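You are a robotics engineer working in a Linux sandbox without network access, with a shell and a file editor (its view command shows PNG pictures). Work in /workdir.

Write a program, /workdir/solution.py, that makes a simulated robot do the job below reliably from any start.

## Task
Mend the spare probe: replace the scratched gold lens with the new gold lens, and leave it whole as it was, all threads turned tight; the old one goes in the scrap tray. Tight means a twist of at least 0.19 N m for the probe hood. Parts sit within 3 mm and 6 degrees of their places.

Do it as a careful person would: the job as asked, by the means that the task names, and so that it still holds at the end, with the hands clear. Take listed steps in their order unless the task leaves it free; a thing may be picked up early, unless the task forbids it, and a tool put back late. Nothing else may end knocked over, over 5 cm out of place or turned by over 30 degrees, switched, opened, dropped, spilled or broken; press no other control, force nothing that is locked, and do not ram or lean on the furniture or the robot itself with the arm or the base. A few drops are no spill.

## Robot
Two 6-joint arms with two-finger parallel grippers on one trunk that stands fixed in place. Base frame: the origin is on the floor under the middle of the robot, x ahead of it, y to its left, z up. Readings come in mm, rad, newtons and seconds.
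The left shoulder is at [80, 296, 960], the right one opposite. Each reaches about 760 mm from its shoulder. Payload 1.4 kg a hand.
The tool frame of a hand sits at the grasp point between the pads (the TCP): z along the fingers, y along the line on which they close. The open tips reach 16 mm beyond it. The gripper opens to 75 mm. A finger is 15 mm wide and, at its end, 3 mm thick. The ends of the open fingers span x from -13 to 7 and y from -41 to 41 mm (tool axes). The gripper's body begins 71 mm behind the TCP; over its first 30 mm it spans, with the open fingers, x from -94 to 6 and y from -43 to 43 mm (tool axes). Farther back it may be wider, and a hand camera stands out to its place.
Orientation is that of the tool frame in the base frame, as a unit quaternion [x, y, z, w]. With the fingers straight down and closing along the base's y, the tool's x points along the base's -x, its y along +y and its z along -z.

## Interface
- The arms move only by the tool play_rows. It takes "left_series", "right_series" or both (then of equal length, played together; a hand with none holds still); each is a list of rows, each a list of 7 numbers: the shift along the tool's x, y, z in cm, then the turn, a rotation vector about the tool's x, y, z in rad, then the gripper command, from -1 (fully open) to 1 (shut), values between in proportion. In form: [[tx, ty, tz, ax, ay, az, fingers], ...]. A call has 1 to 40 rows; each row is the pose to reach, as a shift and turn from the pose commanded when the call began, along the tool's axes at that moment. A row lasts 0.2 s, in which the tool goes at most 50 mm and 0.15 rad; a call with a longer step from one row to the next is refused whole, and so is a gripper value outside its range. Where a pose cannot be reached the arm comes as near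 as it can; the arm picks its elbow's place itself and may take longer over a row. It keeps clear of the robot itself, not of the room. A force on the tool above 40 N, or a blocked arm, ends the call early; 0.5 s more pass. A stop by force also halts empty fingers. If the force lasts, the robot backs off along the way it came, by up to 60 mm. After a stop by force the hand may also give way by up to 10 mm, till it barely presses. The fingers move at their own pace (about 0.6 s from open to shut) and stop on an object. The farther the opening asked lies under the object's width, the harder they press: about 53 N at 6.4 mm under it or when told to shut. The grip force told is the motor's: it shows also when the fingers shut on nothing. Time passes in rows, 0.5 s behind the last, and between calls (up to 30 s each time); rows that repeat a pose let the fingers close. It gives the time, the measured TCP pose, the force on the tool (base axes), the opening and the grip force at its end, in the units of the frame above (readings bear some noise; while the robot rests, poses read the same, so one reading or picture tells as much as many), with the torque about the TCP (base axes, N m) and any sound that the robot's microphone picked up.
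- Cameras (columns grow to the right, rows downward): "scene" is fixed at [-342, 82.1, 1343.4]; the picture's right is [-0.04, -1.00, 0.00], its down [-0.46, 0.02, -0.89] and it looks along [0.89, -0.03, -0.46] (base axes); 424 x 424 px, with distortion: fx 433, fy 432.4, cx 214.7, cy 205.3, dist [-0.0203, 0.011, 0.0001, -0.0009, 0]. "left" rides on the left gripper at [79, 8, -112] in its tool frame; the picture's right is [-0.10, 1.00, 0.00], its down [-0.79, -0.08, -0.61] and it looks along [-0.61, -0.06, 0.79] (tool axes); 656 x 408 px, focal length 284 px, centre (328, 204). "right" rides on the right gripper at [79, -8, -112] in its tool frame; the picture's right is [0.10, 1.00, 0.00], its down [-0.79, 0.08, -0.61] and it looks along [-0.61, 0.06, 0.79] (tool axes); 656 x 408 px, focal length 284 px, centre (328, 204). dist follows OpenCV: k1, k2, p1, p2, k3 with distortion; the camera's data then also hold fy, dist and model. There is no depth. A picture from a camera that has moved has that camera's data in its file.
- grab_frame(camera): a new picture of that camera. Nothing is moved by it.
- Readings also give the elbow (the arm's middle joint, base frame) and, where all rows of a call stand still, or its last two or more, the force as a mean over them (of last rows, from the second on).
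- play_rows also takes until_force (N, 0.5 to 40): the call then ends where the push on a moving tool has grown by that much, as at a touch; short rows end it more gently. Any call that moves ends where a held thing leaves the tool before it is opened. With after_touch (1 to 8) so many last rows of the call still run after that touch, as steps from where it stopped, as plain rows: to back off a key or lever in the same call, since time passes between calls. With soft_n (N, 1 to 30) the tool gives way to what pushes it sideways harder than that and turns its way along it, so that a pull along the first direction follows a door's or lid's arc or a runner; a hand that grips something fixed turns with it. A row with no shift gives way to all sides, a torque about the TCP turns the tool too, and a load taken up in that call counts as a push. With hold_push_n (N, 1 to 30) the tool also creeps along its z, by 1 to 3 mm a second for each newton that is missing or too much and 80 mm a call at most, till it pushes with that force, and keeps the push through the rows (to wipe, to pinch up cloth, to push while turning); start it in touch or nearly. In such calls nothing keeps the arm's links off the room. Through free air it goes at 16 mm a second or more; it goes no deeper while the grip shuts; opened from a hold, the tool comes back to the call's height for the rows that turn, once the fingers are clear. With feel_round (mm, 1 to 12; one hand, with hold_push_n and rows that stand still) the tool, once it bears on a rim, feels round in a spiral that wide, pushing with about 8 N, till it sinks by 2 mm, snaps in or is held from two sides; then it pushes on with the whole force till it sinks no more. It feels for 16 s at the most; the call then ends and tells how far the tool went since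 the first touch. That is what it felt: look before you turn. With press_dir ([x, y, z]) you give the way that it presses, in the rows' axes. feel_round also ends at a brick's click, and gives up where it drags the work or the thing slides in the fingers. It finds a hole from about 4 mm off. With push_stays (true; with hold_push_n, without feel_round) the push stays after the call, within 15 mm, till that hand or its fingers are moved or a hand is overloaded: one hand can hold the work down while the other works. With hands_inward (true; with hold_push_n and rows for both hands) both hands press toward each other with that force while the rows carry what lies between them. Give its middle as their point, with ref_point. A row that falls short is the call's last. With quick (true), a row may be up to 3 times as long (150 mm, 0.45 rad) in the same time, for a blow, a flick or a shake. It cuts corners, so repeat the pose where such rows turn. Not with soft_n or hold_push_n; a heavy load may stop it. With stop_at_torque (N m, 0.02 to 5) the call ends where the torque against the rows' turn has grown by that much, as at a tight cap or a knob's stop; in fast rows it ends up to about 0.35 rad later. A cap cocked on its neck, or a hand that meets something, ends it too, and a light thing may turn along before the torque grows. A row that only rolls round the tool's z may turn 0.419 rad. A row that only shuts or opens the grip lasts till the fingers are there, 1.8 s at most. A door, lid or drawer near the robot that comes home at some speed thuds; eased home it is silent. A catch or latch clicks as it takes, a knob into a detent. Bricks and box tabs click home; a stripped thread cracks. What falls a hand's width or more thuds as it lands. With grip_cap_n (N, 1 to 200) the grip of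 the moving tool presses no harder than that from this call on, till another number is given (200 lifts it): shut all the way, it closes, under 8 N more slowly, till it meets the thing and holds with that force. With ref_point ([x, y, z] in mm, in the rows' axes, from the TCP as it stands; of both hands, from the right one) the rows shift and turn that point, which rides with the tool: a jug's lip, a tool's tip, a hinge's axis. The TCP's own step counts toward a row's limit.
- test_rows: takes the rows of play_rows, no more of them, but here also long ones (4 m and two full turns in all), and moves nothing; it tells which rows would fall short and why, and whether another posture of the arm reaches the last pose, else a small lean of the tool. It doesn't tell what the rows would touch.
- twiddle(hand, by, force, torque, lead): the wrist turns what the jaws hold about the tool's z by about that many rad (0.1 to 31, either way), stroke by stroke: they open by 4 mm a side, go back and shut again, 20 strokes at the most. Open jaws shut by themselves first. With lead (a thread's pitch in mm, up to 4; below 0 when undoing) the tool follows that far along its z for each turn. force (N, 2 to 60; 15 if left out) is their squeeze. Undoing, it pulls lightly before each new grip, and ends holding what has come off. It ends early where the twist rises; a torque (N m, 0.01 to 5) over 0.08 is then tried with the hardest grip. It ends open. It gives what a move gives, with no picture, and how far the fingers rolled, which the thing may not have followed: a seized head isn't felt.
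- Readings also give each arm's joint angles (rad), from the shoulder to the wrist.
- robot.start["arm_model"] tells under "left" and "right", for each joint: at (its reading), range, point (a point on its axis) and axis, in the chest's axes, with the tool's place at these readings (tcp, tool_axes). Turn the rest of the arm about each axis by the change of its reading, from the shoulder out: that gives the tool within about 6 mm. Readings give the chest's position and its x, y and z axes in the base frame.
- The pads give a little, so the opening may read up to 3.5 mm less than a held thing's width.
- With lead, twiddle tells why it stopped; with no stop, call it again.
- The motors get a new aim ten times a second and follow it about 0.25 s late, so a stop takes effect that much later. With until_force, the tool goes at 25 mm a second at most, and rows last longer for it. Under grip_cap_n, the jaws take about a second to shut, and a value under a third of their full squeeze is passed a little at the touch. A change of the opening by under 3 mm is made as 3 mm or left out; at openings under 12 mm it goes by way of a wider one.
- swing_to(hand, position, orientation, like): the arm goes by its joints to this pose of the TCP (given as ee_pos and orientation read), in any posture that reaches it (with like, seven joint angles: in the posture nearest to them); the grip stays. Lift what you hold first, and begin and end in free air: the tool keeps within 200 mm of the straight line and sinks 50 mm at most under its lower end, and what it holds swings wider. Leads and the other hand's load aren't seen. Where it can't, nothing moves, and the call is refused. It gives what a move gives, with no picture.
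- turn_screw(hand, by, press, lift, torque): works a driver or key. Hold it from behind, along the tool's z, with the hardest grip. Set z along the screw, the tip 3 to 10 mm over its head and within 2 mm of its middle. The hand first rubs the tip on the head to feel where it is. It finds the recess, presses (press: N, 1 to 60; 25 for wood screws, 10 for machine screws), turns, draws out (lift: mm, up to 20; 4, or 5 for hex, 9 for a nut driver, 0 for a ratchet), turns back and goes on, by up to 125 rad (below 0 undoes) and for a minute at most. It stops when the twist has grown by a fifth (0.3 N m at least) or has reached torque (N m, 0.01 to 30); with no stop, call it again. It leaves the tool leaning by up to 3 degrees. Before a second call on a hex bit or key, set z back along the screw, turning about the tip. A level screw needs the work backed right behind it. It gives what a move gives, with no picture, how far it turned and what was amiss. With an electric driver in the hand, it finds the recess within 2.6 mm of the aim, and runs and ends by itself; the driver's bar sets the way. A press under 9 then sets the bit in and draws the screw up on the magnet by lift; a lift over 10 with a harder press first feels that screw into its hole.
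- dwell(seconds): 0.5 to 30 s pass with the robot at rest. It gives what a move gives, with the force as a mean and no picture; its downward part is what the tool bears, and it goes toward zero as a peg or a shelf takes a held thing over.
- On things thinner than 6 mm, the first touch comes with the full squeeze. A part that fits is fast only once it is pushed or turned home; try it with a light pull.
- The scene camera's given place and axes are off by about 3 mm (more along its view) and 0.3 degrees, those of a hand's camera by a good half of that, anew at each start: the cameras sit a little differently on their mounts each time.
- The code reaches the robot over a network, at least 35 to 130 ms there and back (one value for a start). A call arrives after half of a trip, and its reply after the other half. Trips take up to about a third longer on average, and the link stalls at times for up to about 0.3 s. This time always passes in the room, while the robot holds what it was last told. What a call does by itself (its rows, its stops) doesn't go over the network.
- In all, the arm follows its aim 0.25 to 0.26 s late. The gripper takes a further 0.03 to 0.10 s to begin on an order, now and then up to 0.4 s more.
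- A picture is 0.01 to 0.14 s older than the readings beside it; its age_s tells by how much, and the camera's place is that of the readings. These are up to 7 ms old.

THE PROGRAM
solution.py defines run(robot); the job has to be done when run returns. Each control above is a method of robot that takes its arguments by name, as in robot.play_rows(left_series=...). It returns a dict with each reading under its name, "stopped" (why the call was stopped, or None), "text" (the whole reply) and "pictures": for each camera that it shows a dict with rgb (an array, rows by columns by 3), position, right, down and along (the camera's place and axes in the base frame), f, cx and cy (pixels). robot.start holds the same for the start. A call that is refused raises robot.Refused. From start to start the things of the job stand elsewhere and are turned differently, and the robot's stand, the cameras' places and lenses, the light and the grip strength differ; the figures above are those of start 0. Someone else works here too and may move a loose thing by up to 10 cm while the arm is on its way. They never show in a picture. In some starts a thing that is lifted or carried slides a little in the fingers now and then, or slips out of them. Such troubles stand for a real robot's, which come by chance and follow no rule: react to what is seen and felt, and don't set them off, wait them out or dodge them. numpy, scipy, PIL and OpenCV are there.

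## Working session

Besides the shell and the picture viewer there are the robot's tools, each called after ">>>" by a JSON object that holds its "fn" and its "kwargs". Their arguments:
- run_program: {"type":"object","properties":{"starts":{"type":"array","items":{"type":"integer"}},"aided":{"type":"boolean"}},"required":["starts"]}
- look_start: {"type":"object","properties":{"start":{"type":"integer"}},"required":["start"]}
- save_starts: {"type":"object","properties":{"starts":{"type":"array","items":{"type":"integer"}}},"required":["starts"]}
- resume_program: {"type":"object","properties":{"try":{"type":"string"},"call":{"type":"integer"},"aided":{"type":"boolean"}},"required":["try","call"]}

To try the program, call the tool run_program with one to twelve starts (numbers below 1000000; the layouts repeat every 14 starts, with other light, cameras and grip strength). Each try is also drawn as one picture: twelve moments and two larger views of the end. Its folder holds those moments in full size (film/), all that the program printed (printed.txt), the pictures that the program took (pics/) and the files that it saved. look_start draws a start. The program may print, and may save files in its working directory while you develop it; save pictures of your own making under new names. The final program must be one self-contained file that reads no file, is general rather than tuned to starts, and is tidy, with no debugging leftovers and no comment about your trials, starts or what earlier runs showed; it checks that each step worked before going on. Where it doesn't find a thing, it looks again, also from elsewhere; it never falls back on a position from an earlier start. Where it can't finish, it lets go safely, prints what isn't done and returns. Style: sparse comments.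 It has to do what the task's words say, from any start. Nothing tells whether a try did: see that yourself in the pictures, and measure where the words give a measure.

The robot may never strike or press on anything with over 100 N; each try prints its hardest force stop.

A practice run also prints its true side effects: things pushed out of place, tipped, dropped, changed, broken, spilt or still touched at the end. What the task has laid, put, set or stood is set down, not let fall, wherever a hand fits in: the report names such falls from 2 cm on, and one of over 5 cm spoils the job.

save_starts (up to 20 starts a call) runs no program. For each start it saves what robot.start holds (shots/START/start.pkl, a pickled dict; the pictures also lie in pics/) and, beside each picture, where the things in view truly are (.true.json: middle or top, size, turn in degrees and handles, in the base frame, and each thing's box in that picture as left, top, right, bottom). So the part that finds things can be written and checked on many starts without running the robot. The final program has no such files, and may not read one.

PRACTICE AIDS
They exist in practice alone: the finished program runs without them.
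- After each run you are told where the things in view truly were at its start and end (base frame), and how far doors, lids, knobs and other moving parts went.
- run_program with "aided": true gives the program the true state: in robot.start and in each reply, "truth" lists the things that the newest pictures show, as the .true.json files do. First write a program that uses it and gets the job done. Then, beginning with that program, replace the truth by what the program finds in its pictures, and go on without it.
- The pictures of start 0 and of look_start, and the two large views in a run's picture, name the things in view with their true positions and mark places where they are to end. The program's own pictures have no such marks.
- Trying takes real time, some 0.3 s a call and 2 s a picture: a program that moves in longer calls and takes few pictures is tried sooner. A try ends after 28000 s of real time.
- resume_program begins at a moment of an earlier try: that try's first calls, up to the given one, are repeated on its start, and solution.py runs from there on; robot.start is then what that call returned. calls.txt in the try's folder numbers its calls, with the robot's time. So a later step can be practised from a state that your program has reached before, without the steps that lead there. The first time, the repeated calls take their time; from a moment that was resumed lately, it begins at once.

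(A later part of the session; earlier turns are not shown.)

View /workdir/view/m.png

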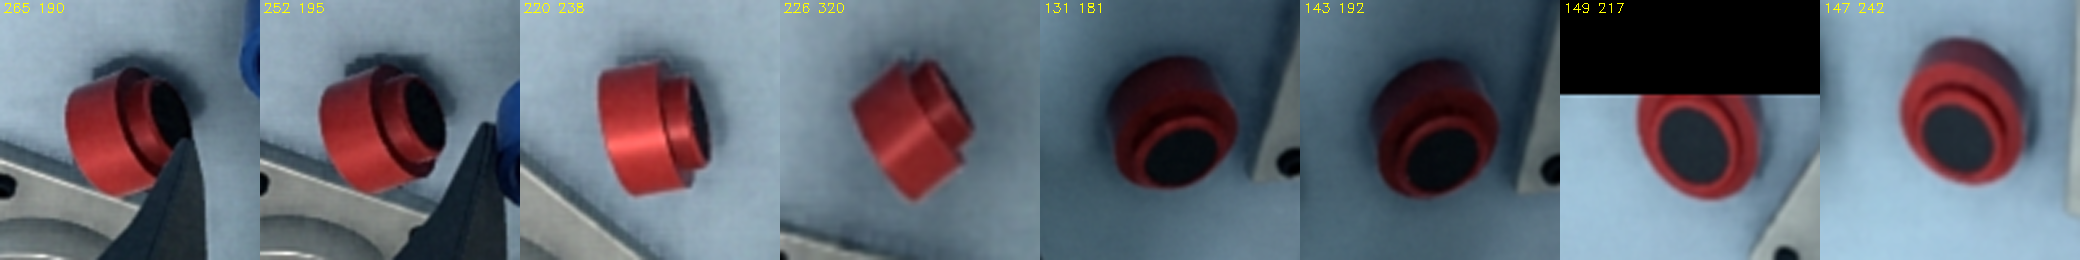

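```bash
cd /workdir; ls; wc -l src/*.py dev/*; cat src/p1_arm.py
```

```text
dev
mont.py
pics
runs
shots
solution.py
src
src_ctx2
start0
view
      255 src/p1_arm.py
      365 src/p2_eye.py
      626 src/p3_job.py
       17 dev/an1.py
       15 dev/an2.py
       14 dev/an3.py
        7 dev/an4.py
       57 dev/ba.py
      134 dev/base.py
        4 dev/build.sh
       98 dev/dbg.py
       25 dev/e1.py
      125 dev/edge.py
   516594 dev/geo.pkl
       36 dev/geo.py
        2 dev/holds.sh
       35 dev/kin.py
        3 dev/lg.sh
       15 dev/lib.py
       19 dev/mont.py
       56 dev/quick.py
       29 dev/t_col.py
       18 dev/t_find.py
        8 dev/t_lean.py
       24 dev/t_reach.py
       14 dev/t_table.py
       19 dev/t_tips.py
       12 dev/t_top.py
       19 dev/ws.py
   518645 total
"""Replaces the scratched gold lens of the spare probe, with the left arm and its hand camera.

Lengths are in mm, poses are 4x4 matrices in the base frame. A part's own frame sits at the
middle of its top, with z along its axis.
"""
import itertools

import cv2
import numpy as np
from numpy.linalg import inv, norm
from scipy.spatial.transform import Rotation

TABLE = 740.0
UP = np.array([0.0, 0.0, 1.0])


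class Trouble(Exception):
    """A step did not work."""


def turn(w):
    return cv2.Rodrigues(np.asarray(w, float))[0]


def angle_of(R):
    return Rotation.from_matrix(R).as_rotvec()


def pose(p, R=np.eye(3)):
    T = np.eye(4)
    T[:3, :3], T[:3, 3] = R, p
    return T


def apply(T, X):
    return np.asarray(X, float) @ T[:3, :3].T + T[:3, 3]


def nudged(T, d):
    return pose(T[:3, 3] + d[:3], turn(d[3:]) @ T[:3, :3])


def raised(T, dz):
    return pose(T[:3, 3] + dz * UP, T[:3, :3])


def gap(A, B):
    """The shift and turn that take pose B to pose A."""
    return np.r_[A[:3, 3] - B[:3, 3], angle_of(A[:3, :3] @ B[:3, :3].T)]


def lean(T):
    return np.degrees(np.arccos(np.clip(T[2, 2], -1, 1)))


def facing(heading, pitch):
    """The tool's axes for level jaws, with the fingers leaning from plumb toward the heading."""
    return turn(UP * heading) @ turn([0, -pitch, 0]) @ np.diag([-1.0, 1.0, -1.0])


def read_pose(reply, hand):
    return pose(reply[hand + "_ee_pos"], Rotation.from_quat(reply[hand + "_orientation"]).as_matrix())


def row(start, goal, grip):
    step = inv(start) @ goal
    return [float(v) for v in (*step[:3, 3] / 10, *angle_of(step[:3, :3]), grip)]


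# ---------------------------------------------------------------- the arm

JOINTS = [0, 1, 3, 4, 5, 6]
FRICTION = np.array([8, 30, 18, 21, 19, 15]) / 1000  # how far a joint's aim leads it, rad
LEVER = np.array([480, 450, 400, 240, 170, 40.0])
EFFORT = np.array([110, 70, 110, 25, 25, 5.0])
CARE = np.array([1, 1, 0.5, 45, 45, 25])


class Chain:
    def __init__(self, start):
        model, chest = start["arm_model"]["left"], np.array(start["chest position"])
        self.at = np.array(model["at"])[JOINTS]
        self.low, self.high = np.array(model["range"])[JOINTS].T
        self.point = np.array(model["point"])[JOINTS] + chest
        self.axis = np.array(model["axis"])[JOINTS]
        self.axis /= norm(self.axis, axis=1)[:, None]
        self.tool = pose(model["tcp"] + chest, Rotation.from_matrix(np.transpose(model["tool_axes"])).as_matrix())

    def forward(self, q):
        """The tool's pose and its Jacobian."""
        T, axes, points = np.eye(4), [], []
        for axis, point, angle in zip(self.axis, self.point, q - self.at):
            axes.append(T[:3, :3] @ axis)
            points.append(apply(T, point))
            R = turn(axis * angle)
            T = T @ pose(point - R @ point, R)
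        T = T @ self.tool
        return T, np.vstack([np.cross(axes, T[:3, 3] - points).T, np.transpose(axes)])

    def pose(self, q):
        return self.forward(q)[0]

    def solve(self, goal, q):
        """The joint angles for a pose, near q, or None."""
        for _ in range(40):
            T, J = self.forward(q)
            step = np.linalg.lstsq(J, gap(goal, T), rcond=None)[0]
            if np.abs(step).max() < 1e-5:
                return q
            q = q + step * min(1, 0.3 / np.abs(step).max())
            q[2] = max(q[2], 0.3)
        return None

    def bearing(self, p):
        return np.arctan2(p[1] - self.point[0, 1], p[0] - self.point[0, 0])

    def distance(self, p):
        return norm(p[:2] - self.point[0, :2])

    def room(self, q):
        """How far a posture is from the joints' ends and from a straight elbow, rad."""
        return -1.0 if q is None else min((q - self.low).min(), (self.high - q).min(), (q[2] - 0.5) / 2)


class Arm:
    """Moves the left arm joint by joint, leading each joint by what its friction takes."""

    def __init__(self, robot):
        self.robot = robot
        self.chain = Chain(robot.start)
        self.error = np.zeros(6)
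        self.lead = np.array([-FRICTION, FRICTION])
        self.grip, self.load = -1.0, 0
        self.take(robot.start)
        self.aim = self.q.copy()

    def take(self, reply):
        self.reading = read_pose(reply, "left")
        self.width = reply["left_gripper_width"]
        self.twist = -np.dot(reply["left_ft_torque"], self.reading[:3, 2])
        q = np.array(reply["left_joint angles"])[JOINTS]
        T, J = self.chain.forward(q)
        self.q = q + J[:3].T @ np.linalg.solve(J[:3] @ J[:3].T + 3e4 * np.eye(3), gap(self.reading, T)[:3])

    @property
    def tool(self):
        return self.chain.pose(self.q + self.error)

    def solve(self, goal, near=None):
        if near is None:
            bearing = self.chain.bearing(goal[:3, 3])
            roll = np.arctan2(goal[1, 1], goal[0, 1]) - np.pi / 2 - bearing
            near = np.array([-bearing, 0.7, 1.3, 0.9, 1.57, (roll + np.pi) % (2 * np.pi) - np.pi])
        q = self.chain.solve(goal, near + self.error)
        return None if q is None else q - self.error

    def room(self, goal):
        return self.chain.room(self.solve(goal))

    def play(self, aims, **options):
        """Plays joint aims as rows."""
        path = [self.aim]
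        for aim in aims:
            aim = np.clip(aim, self.chain.low + 0.01, self.chain.high - 0.01)
            step = gap(self.chain.pose(aim), self.chain.pose(path[-1]))
            n = 1 + int(max(norm(step[:3]) / 42, norm(step[3:]) / 0.135))
            path += list(np.linspace(path[-1], aim, n + 1)[1:])
        for i in range(1, len(path), 40):
            start, part = self.chain.pose(self.aim), path[i:i + 40]
            try:
                reply = self.robot.play_rows(left_series=[row(start, self.chain.pose(q), self.grip) for q in part], **options)
            except self.robot.Refused as refusal:
                raise Trouble(f"a move was refused: {refusal}") from None
            self.take(reply)
            self.aim = self.q if reply["stopped"] or "out of reach" in reply["text"] else part[-1]
            if reply["stopped"] or self.width < self.load - 4:
                self.take(self.robot.dwell(seconds=1.5))
                if self.width < self.load - 4:
                    self.load = 0
                    raise Trouble("it slipped out of the fingers")
                raise Trouble(reply["stopped"])

    def leads(self, way):
        return self.lead.mean(0) + way * (self.lead[1] - self.lead[0]) / 2

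    def follow(self, goals):
        qs = [self.q]
        for goal in goals:
            qs.append(self.solve(goal, qs[-1]))
            if qs[-1] is None:
                raise Trouble("a place is out of the arm's reach")
        ways = np.clip(np.diff(qs, axis=0) * LEVER * len(goals) / 1.5, -1, 1)
        aims = [self.q + 0.7 * self.leads(ways[0])] + [q + self.leads(way) for q, way in zip(qs[1:], ways)]
        self.play(aims + aims[-1:])

    def move(self, goal, step=20.0):
        start = self.tool
        d = gap(goal, start)
        n = 2 + int(max(norm(d[:3]) / step, norm(d[3:]) / 0.1))
        self.follow([nudged(start, d * k / n) for k in range(1, n + 1)])

    def creep(self, goal):
        """Takes one small step toward a pose with as few joints as will do, and learns their friction."""
        T, J = self.chain.forward(self.q + self.error)
        miss, J = gap(goal, T) * CARE, J * CARE[:, None]
        best = None
        for moving in itertools.product((0, 1), repeat=6):
            A = J * moving
            d = np.linalg.solve(A.T @ A + np.diag(EFFORT * 0.05) ** 2, A.T @ miss)
            cost = norm(miss - A @ d) ** 2 + np.dot(moving, (EFFORT * 0.005) ** 2)
            if best is None or cost < best[0]:
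                best = cost, d
        d, start, before = best[1], self.aim, self.q
        way = np.sign(d)
        aim = self.q + self.leads(way) + 0.8 * d
        self.play([start + (aim - start) * k for k in (0.5, 0.8, 1, 1, 1)])
        for j in np.flatnonzero(way):
            seen = way[j] * (self.aim - self.q)[j] + 0.001 * (way[j] * (self.q - before)[j] < 0.001)
            self.lead[int(way[j] > 0), j] = way[j] * np.clip(seen, 0.3 * FRICTION[j] - 0.004, 1.5 * FRICTION[j] + 0.02)

    def settle(self, goal, within=0.7, tries=8):
        for _ in range(tries):
            miss = gap(goal, self.tool) * CARE
            if norm(miss[:3]) < within and norm(miss[3:]) < 0.6 + within / 3:
                return
            self.creep(goal)

    def glide(self, goal, step, push=4.5):
        """Creeps straight up or down to a pose; False where something holds the tool back."""
        way, short, lead = np.sign(goal[2, 3] - self.tool[2, 3]), 0.0, self.lead.copy()
        while (left := way * (goal[2, 3] - self.tool[2, 3])) > 0.7:
            ask, z = min(step, max(left, 1.2)), self.tool[2, 3]
            self.creep(raised(goal, way * (ask - left)))
            short = max(0.0, short + 0.65 * ask - way * (self.tool[2, 3] - z))
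            if short == 0:
                lead = self.lead.copy()
            if short > push:
                self.lead = lead
                return False
        return True

    def relax(self):
        self.play([self.q + self.leads(0)] * 2)

    def jaws(self, width, force=200):
        self.grip, self.load = 1 - width / 37.5, 0
        self.play([self.aim], grip_cap_n=force)

    def clamp(self, width, force):
        """Shuts the jaws; tells whether they hold a thing of about that width."""
        self.relax()
        self.jaws(0, force)
        self.load = self.width if abs(self.width + 1.2 - width) < 3.5 else 0
        return self.load > 0
```

```bash
cd /workdir; cat src/p2_eye.py
```

```text
# ---------------------------------------------------------------- shapes

def circle(z, r, n, at=(0, 0)):
    a = (np.arange(n) + 0.5) * 2 * np.pi / n
    return np.c_[at[0] + r * np.cos(a), at[1] + r * np.sin(a), np.full(n, z)], np.c_[-np.sin(a), np.cos(a), 0 * a]


def line(p, q, n):
    p, q = np.array(p, float), np.array(q, float)
    return np.linspace(p, q, n + 2)[1:-1], np.tile((q - p) / norm(q - p), (n, 1))


class Shape:
    """A turned part: solids (z0, z1, r0, r1), rims (z, r) and straight flanks (z0, z1, r)."""

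    def __init__(self, solids, rims=(), flanks=()):
        self.solids, self.rims, self.flanks = list(solids), list(rims), list(flanks)

    def put(self, other, z, seen=True):
        self.solids += [(a + z, b + z, r, s) for a, b, r, s in other.solids]
        if seen:
            self.rims += [(a + z, r) for a, r in other.rims]
            self.flanks += [(a + z, b + z, r) for a, b, r in other.flanks]
        return self

    def curves(self, eye):
        found = [circle(z, r, 48) for z, r in self.rims]
        for z0, z1, r in self.flanks:
            for side in (-1, 1):
                a = np.arctan2(eye[1], eye[0]) + side * np.arccos(min(0.99, r / norm(eye[:2])))
                x, y = r * np.cos(a), r * np.sin(a)
                found.append(line([x, y, z0], [x, y, z1], int((z1 - z0) / 3)))
        return found

    def edges(self, eye):
        """Points on the edges that are seen from the eye, and the edges' directions."""
        X, D = (np.vstack(part) for part in zip(*self.curves(eye)))
        z, r = np.hstack([np.linspace([z0, r0], [z1, r1], 2 + int((z1 - z0) / 1.5)).T for z0, z1, r0, r1 in self.solids])
        rise = z - X[:, 2:]
        ray = X[:, None, :2] + (rise / (eye[2] - X[:, 2:]))[..., None] * (eye[:2] - X[:, None, :2])
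        margin = np.where(norm(X[:, :2], axis=1, keepdims=True) > 28, 1.2, -0.15)
        seen = ~((rise > 0.3) & (norm(ray, axis=2) < r + margin)).any(1)
        return X[seen], D[seen]

    def hull(self):
        return np.vstack([circle(z, r, 24)[0] for z0, z1, r0, r1 in self.solids for z, r in ((z0, r0), (z1, r1))])


PLATE, PLATE_TOP = np.array([44.3, 34.4]), 6.7
SCREWS = np.array([[1, 1], [-1, 1], [-1, -1], [1, -1]]) * [36.15, 26.1]
SEAT, RING_STEP, SPIGOT = 74.7, 15.0, 6.0
HOOD_TOP, HOOD_HEIGHT, THREAD = 129.4, 64.8, 4.0

RING = Shape([(-15, 0, 15, 15), (-21, -15, 11, 11)], [(-0.2, 15), (-0.2, 11.3), (-15, 15)], [(-15, 0, 15)])
HOOD = Shape([(-64.8, -7.15, 22.2, 22.2), (-7.15, 0, 22.2, 14.1)],
             [(0, 8.68), (0, 14.1), (-7.15, 22.2), (-64.8, 22.2)], [(-64.8, -48, 22.2)])


class Probe(Shape):
    """The probe's fixed body, in a frame on the table under its axis."""

    def __init__(self, rings=0):
        super().__init__([(PLATE_TOP, 21.15, 26.85, 26.85), (21.15, 67, 20.75, 20.75), (67, SEAT, 20.75, 16.5)],
                         [(21.15, 26.85), (21.15, 20.75)], [(21.15, 64, 20.75)])
        if rings:
            top = SEAT + rings * RING_STEP
            self.solids += [(SEAT, top, 15, 15)]
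            self.rims += [(SEAT + k * RING_STEP, 15) for k in range(rings)] + [(top - 0.2, 15), (top - 0.2, 11.3)]
            self.flanks += [(SEAT, top, 15)]

    def curves(self, eye):
        found = super().curves(eye)
        corners = np.c_[np.sign(SCREWS) * PLATE, np.full(4, PLATE_TOP)]
        for k, screw in enumerate(SCREWS):
            found.append(line(corners[k], corners[k - 1], 12))
            X, D = circle(PLATE_TOP, 3.3, 20, screw)
            X[(X[:, :2] - screw) @ (eye[:2] - screw) < 0, 2] += 4.6
            found.append((X, D))
        return found


# ---------------------------------------------------------------- pictures

FINGER = [(5, -1, 17), (-11, -1, 17), (5, 4.5, 17), (-11, 4.5, 17), (7, -1, -71), (-70, -1, -71),
          (7, 24, -71), (-70, 24, -71), (7, 14, -30)]
HAND = [(x, y, z) for x in (7, -94) for y in (-62, 62) for z in (-66, -90)]


class View:
    """A picture of the hand camera, and where that camera was."""

    def __init__(self, picture, arm):
        self.rgb = cv2.GaussianBlur(picture["rgb"].astype(np.float32), (0, 0), 0.6)
        self.f, self.centre = picture["f"], np.array([picture["cx"], picture["cy"]])
        axes = Rotation.from_matrix(np.c_[picture["right"], picture["down"], picture["along"]]).as_matrix()
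        self.camera = pose(picture["position"], axes)
        self.q, self.mount = arm.q, inv(arm.reading) @ self.camera
        self.frame = cv2.erode(np.ones(self.rgb.shape[:2], np.uint8), np.ones((7, 7)), borderValue=0)
        self.open = self.frame.copy()
        for side in (-1, 1):
            self.cover(apply(arm.reading, np.add(FINGER, [0, arm.width / 2, 0]) * [1, side, 1]))
        self.cover(apply(arm.reading, HAND))

    def project(self, X):
        Y = apply(inv(self.camera), X)
        return self.centre + self.f * Y[..., :2] / np.maximum(Y[..., 2:], 5)

    def on_level(self, u, z):
        ray = np.c_[(np.reshape(u, (-1, 2)) - self.centre) / self.f, np.ones(np.size(u) // 2)] @ self.camera[:3, :3].T
        return self.camera[:3, 3] + ray * (z - self.camera[2, 3]) / np.minimum(ray[:, 2:], -0.02)

    def cover(self, X):
        hull = cv2.convexHull(np.round(self.project(X)).astype(np.int32))
        cv2.fillConvexPoly(self.open, hull, 0)
        cv2.polylines(self.open, [hull], True, 0, 5)

    def pick(self, image, u):
        """An image's values at some points; 0 outside it."""
        x, y = np.moveaxis(np.round(u).astype(int), -1, 0)
        inside = (x >= 0) & (x < image.shape[1]) & (y >= 0) & (y < image.shape[0])
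        return image[y * inside, x * inside] * inside

    def outline(self, shape, T):
        X, D = shape.edges(apply(inv(T), self.camera[:3, 3]))
        u = self.project(apply(T, X))
        along = self.project(apply(T, X + 0.1 * D)) - u
        along /= norm(along, axis=1)[:, None] + 1e-9
        seen = self.pick(self.open, u) > 0
        return X[seen], u[seen], along[seen] @ [[0, 1], [-1, 0]]

    def nearest_edges(self, u, normal, reach):
        d = np.arange(-reach - 1, reach + 1.01, 0.5)
        profile = 0
        for k in (-1, 0, 1):
            m = (u[:, None] + d[:, None] * normal[:, None] + k * normal[:, None, ::-1] * [1, -1]).astype(np.float32)
            profile = profile + cv2.remap(self.rgb, m[..., 0], m[..., 1], cv2.INTER_CUBIC) / 3
        slope = norm(profile[:, 2:] - profile[:, :-2], axis=2)
        left, middle, right = slope[:, :-2], slope[:, 1:-1], slope[:, 2:]
        merit = ((middle >= right) & (middle > left)) * np.minimum(middle, 30) * np.exp(-1.4 * (d[2:-2] / reach) ** 2)
        best = np.arange(len(u)), merit.argmax(1)
        a, b, c = left[best], middle[best], right[best]
        offset = d[2:-2][best[1]] + 0.25 * np.clip((a - c) / np.minimum(a - 2 * b + c, -1e-6), -1, 1)
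        return u + offset[:, None] * normal, np.clip((b - 2.5) / 8, 0, 1) * (merit[best] > 0)

    def best_shift(self, shape, T, reach):
        """The shift across the view, within about that reach, at which a shape's edges match best."""
        _, u, normal = self.outline(shape, T)
        scale = apply(inv(self.camera), apply(T, shape.hull().mean(0)))[2] / self.f
        reach = int(np.clip(reach / scale, 6, 40))
        pad = ((reach, reach), (reach, reach), (0, 0))
        smooth = cv2.GaussianBlur(self.rgb, (0, 0), 0.8)
        gx, gy = (np.pad(cv2.Sobel(smooth, -1, *d) / 8 * self.open[..., None], pad) for d in ((1, 0), (0, 1)))
        match = np.zeros((2 * reach + 1, 2 * reach + 1))
        for (x, y), (nx, ny) in zip(np.round(u).astype(int), normal):
            box = np.s_[y:y + 2 * reach + 1, x:x + 2 * reach + 1]
            across, along = norm(gx[box] * nx + gy[box] * ny, axis=2), norm(gx[box] * ny - gy[box] * nx, axis=2)
            match += (across - along) / (across + along + 4)
        y, x = np.unravel_index(match.argmax(), match.shape)
        return self.camera[:3, :2] @ [x - reach, y - reach] * scale

    def refine(self, shape, T, spread, d):
        prior, score = inv(spread), 0.0
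        information = prior
        for reach in (6, 4, 3, 2, 2):
            X, u, normal = self.outline(shape, nudged(T, d))
            if len(X) < 30:
                return 0.0, d, spread
            edge, strength = self.nearest_edges(u, normal, reach)

            def misses(d):
                return ((self.project(apply(nudged(T, d), X)) - edge) * normal).sum(1)

            r = misses(d)
            J = np.transpose([(misses(d + e) - r) / e.sum() for e in np.diag([1e-2] * 3 + [1e-4] * 3)])
            for k in range(5):
                weight = strength / (1 + (r / (reach / 5 * (1 + 2 * (k == 0)))) ** 2) / 0.7 ** 2
                information = prior + J.T * weight @ J
                d = d - np.linalg.solve(information, prior @ d + J.T @ (weight * r))
                r = misses(d)
            score = np.mean((np.abs(r) < 0.7) & (strength > 0.1))
        return score, d, inv(information)

    def fit(self, shape, T, spread, reach):
        """Fits a shape's edges near pose T. Gives the share that match, the correction and its spread."""
        best = self.refine(shape, T, spread, np.zeros(6))
        if best[0] < 0.75:
            shift = self.best_shift(shape, T, reach)
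            for depth in (0, -4, 4):
                start = np.r_[shift + depth * (T[:3, 3] - self.camera[:3, 3]) / norm(T[:3, 3] - self.camera[:3, 3]), 0, 0, 0]
                best = max(best, self.refine(shape, T, spread, start), key=lambda fit: fit[0])
        return best

    def dark_spots(self):
        """The middles of round dark spots, and their radii in pixels."""
        grey = self.rgb[..., 1]
        around = cv2.morphologyEx(grey, cv2.MORPH_CLOSE, np.ones((45, 45)))
        dark = ((grey < 0.5 * around) & (self.open > 0)).astype(np.uint8)
        spots = []
        for contour in cv2.findContours(dark, cv2.RETR_LIST, cv2.CHAIN_APPROX_NONE)[0]:
            if len(contour) >= 6:
                (x, y), (a, b), _ = cv2.fitEllipse(contour)
                if 2 < max(a, b) < 70 and min(a, b) > 0.35 * max(a, b) and cv2.contourArea(contour) > 0.6 * a * b:
                    spots.append((x, y, (max(a, b) + 1) / 2))
        return np.reshape(spots, (-1, 3))

    def spots_of(self, spots, z, radius):
        """Where the dark spots of about that radius lie on a level."""
        X = self.on_level(spots[:, :2], z)
        size = spots[:, 2] * apply(inv(self.camera), X)[:, 2] / self.f / radius
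        return X[(size > 0.7) & (size < 1.45)]

    def bare_top(self, u):
        """The even, bluish region on which most of these points lie."""
        light = np.log(cv2.GaussianBlur(self.rgb, (0, 0), 1.5) + 4)
        slope = np.hypot(cv2.Sobel(light, -1, 1, 0), cv2.Sobel(light, -1, 0, 1)).max(2) / 8
        blue = cv2.GaussianBlur(light[..., 2] - light[..., 0], (0, 0), 1.5)
        even = ((slope < 0.028) & (self.open > 0)).astype(np.uint8)
        u = u[self.pick(even, u) > 0]
        if len(u) < 10:
            return 0 * even
        even &= np.abs(blue - np.percentile(self.pick(blue, u), 65)) < 0.09
        labels = cv2.connectedComponents(cv2.morphologyEx(even, cv2.MORPH_OPEN, np.ones((3, 3))), connectivity=4)[1]
        votes = np.bincount(self.pick(labels, u))
        return np.isin(labels, 1 + np.flatnonzero(votes[1:] >= 6)).astype(np.uint8)

    def colour(self, name):
        hue, saturation, value = cv2.split(cv2.cvtColor(cv2.GaussianBlur(self.rgb, (0, 0), 0.8) / 255, cv2.COLOR_RGB2HSV))
        low, high, least = {"gold": (34, 72, 0.4), "orange": (8, 32, 0.5), "red": (335, 368, 0.4), "blue": (208, 240, 0.6)}[name]
        return (((hue - low) % 360 < high - low) & (saturation > least) & (value > 0.08) & (self.open > 0)).astype(np.uint8)

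    def patches(self, name, least):
        """The outlines of a colour's patches, largest first."""
        mask = cv2.morphologyEx(self.colour(name), cv2.MORPH_CLOSE, np.ones((3, 3)))
        hulls = [cv2.convexHull(c) for c in cv2.findContours(mask, cv2.RETR_EXTERNAL, cv2.CHAIN_APPROX_SIMPLE)[0]]
        return sorted((h[:, 0] for h in hulls if cv2.contourArea(h) > least), key=cv2.contourArea, reverse=True)

    def footprint(self, patch, z0, z1):
        """The middle, sides and heading of the upright thing that shows as this patch."""
        low, high = (cv2.convexHull(self.on_level(patch, z)[:, :2].astype(np.float32)) for z in (z0, z1))
        area, both = cv2.intersectConvexConvex(low, high)
        if area <= 0:
            return np.zeros(2), np.zeros(2), 0.0
        middle, sides, heading = cv2.minAreaRect(both)
        return np.array(middle), np.array(sides), np.radians(heading)

    def fit_box(self, patch, corners):
        """Fits the outline of a box on the table to a patch. Gives their overlap and the box's pose."""
        def painted(u):
            return cv2.fillConvexPoly(np.zeros_like(self.open), cv2.convexHull(np.round(8 * u).astype(np.int32)), 1, shift=3) & self.open

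        def placed(x):
            return pose([x[0], x[1], TABLE], turn(UP * x[2] / 50))

        def overlap(x):
            box = painted(self.project(apply(placed(x), corners)))
            return cv2.countNonZero(box & seen) / max(1, cv2.countNonZero(box | seen))

        seen, best = painted(patch), (0.0, None)
        middle = self.on_level(np.argwhere(seen).mean(0)[::-1], TABLE + corners[:, 2].mean())[0, :2]
        for yaw in np.arange(4) * np.pi / 4:
            x, step = np.r_[middle, 50 * yaw], 12.0
            while step > 0.7:
                trial = max((x + step * e for e in np.vstack([np.zeros(3), np.eye(3), -np.eye(3)])), key=overlap)
                x, step = trial, step / 2 if (trial == x).all() else step
            best = max(best, (overlap(x), placed(x)), key=lambda fit: fit[0])
        return best


def spread_of(shift, degrees, axes=np.eye(3)):
    A = np.kron(np.eye(2), axes)
    return A @ np.diag(np.r_[shift, np.radians(degrees)] ** 2) @ A.T


class Tracker:
    """A Kalman filter for the probe's place, the joints' offsets and play, and the camera's seat."""

    PLACE, OFFSET, PLAY, SEATING = np.s_[:3], np.s_[3:9], np.s_[9:15], np.s_[15:]
    SLACK = np.array([3, 1, 1.5, 2, 3, 3]) / 1000
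    FIRST_GUESS = np.r_[0, 0, 0, np.array([0, -10, 15, -10, 0, 0]) / 1000, np.zeros(12)]
    FIRST_SPREAD = np.diag(np.r_[60, 60, 0.3, np.array([15, 20, 25, 45, 35, 40]) / 1000, SLACK, 2, 2, 2.5, [0.004] * 3] ** 2)

    def __init__(self, arm):
        self.arm, self.q, self.mount = arm, arm.q, None
        self.x, self.spread = self.FIRST_GUESS, self.FIRST_SPREAD
        arm.error = self.x[self.OFFSET]

    def probe(self, x=None):
        x = self.x if x is None else x
        return pose([x[0], x[1], TABLE], turn(UP * x[2]))

    def camera(self, x=None):
        x = self.x if x is None else x
        return self.arm.chain.pose(self.arm.q + x[self.OFFSET] + x[self.PLAY]) @ self.seat(x)

    def seat(self, x=None):
        return nudged(self.mount, (self.x if x is None else x)[self.SEATING])

    def look(self):
        view = View(self.arm.robot.grab_frame(camera="left")["pictures"]["left"], self.arm)
        self.mount = view.mount if self.mount is None else self.mount
        moved, self.q = np.abs(self.arm.q - self.q), self.arm.q
        keep, noise = np.ones(21), np.zeros(21)
        keep[self.PLAY] = np.exp(-moved / 0.008)
        noise[self.PLAY] = self.SLACK ** 2 * (1.05 - keep[self.PLAY] ** 2)
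        noise[self.OFFSET] = (np.array([1, 8, 8, 10, 2, 1]) / 1000 * moved[:4].max()) ** 2
        self.x, self.spread = self.x * keep, self.spread * np.outer(keep, keep) + np.diag(noise)
        self.arm.error = self.x[self.OFFSET] + self.x[self.PLAY]
        view.camera = self.camera()
        return view

    def recall(self, view):
        """An earlier view, with its camera placed by what is known now."""
        view.camera = self.arm.chain.pose(view.q + self.x[self.OFFSET]) @ self.seat()
        return view

    def measure(self, view, shape, reach=10):
        """Fits the probe in a view; gives the share of edges that match, and the filter's new state."""
        x = self.x.copy()
        T = self.probe(x)
        J = np.transpose([gap(view.camera @ inv(self.camera(x + e)) @ self.probe(x + e), T) / 1e-5 for e in np.eye(21) * 1e-5])
        before = J @ self.spread @ J.T
        score, d, after = view.fit(shape, T, before, reach)
        gain = self.spread @ J.T @ inv(before)
        seen = inv(view.camera) @ nudged(T, d)
        for _ in range(3):
            x += gain @ gap(view.camera @ seen, view.camera @ inv(self.camera(x)) @ self.probe(x))
        return score, x, self.spread - gain @ (before - after) @ gain.T

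    def accept(self, view, x, spread):
        self.x, self.spread = x, (spread + spread.T) / 2
        self.arm.error = x[self.OFFSET] + x[self.PLAY]
        view.camera = self.camera()

    def find_probe(self, view):
        """Looks for the hood's hole above two of the plate's screws."""
        spots, tried, best = view.dark_spots(), [], (0.6,)
        screws = view.spots_of(spots, TABLE + 9, 3.7)[:, :2]
        for hole in view.spots_of(spots, TABLE + HOOD_TOP, 8.7)[:, :2]:
            near = screws[norm(screws - hole, axis=1) < 75]
            for (a, b), (m, n) in itertools.product(itertools.combinations(near, 2), itertools.permutations(SCREWS, 2)):
                yaw = np.arctan2(*(b - a)[::-1]) - np.arctan2(*(n - m)[::-1])
                middle = (a + b) / 2 - turn(UP * yaw)[:2, :2] @ (m + n) / 2
                place = np.r_[middle, (yaw + np.pi / 2) % np.pi - np.pi / 2]
                if abs(norm(b - a) / norm(n - m) - 1) > 0.12 or norm(middle - hole) > 22:
                    continue
                if any(norm((place - old) * [1, 1, 50]) < 8 for old in tried):
                    continue
                tried.append(place)
                tilt = np.r_[(hole - middle) / HOOD_TOP @ [[0, 1], [-1, 0]], 0]
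                shape = Probe().put(HOOD, HOOD_TOP)
                score, d, _ = view.refine(shape, self.probe(place), spread_of([20] * 3, [5] * 3), np.r_[0, 0, 0, tilt])
                if score > best[0] and norm(d[3:5]) < 0.15 and norm(d[:3]) < 35:
                    best = score, place, inv(view.camera) @ nudged(self.probe(place), d)
        if len(best) == 1:
            return False
        x, self.spread = np.r_[best[1], self.FIRST_GUESS[3:]], self.FIRST_SPREAD
        for _ in range(4):
            T = inv(self.camera(x)) @ self.probe(x)
            J = np.transpose([gap(inv(self.camera(x + e)) @ self.probe(x + e), T) / 1e-5 for e in np.eye(21) * 1e-5])
            x += self.spread @ J.T @ np.linalg.solve(J @ self.spread @ J.T, gap(best[2], T))
        self.accept(view, x, self.spread)
        self.accept(view, *self.measure(view, Probe().put(HOOD, HOOD_TOP))[1:])
        return True
```

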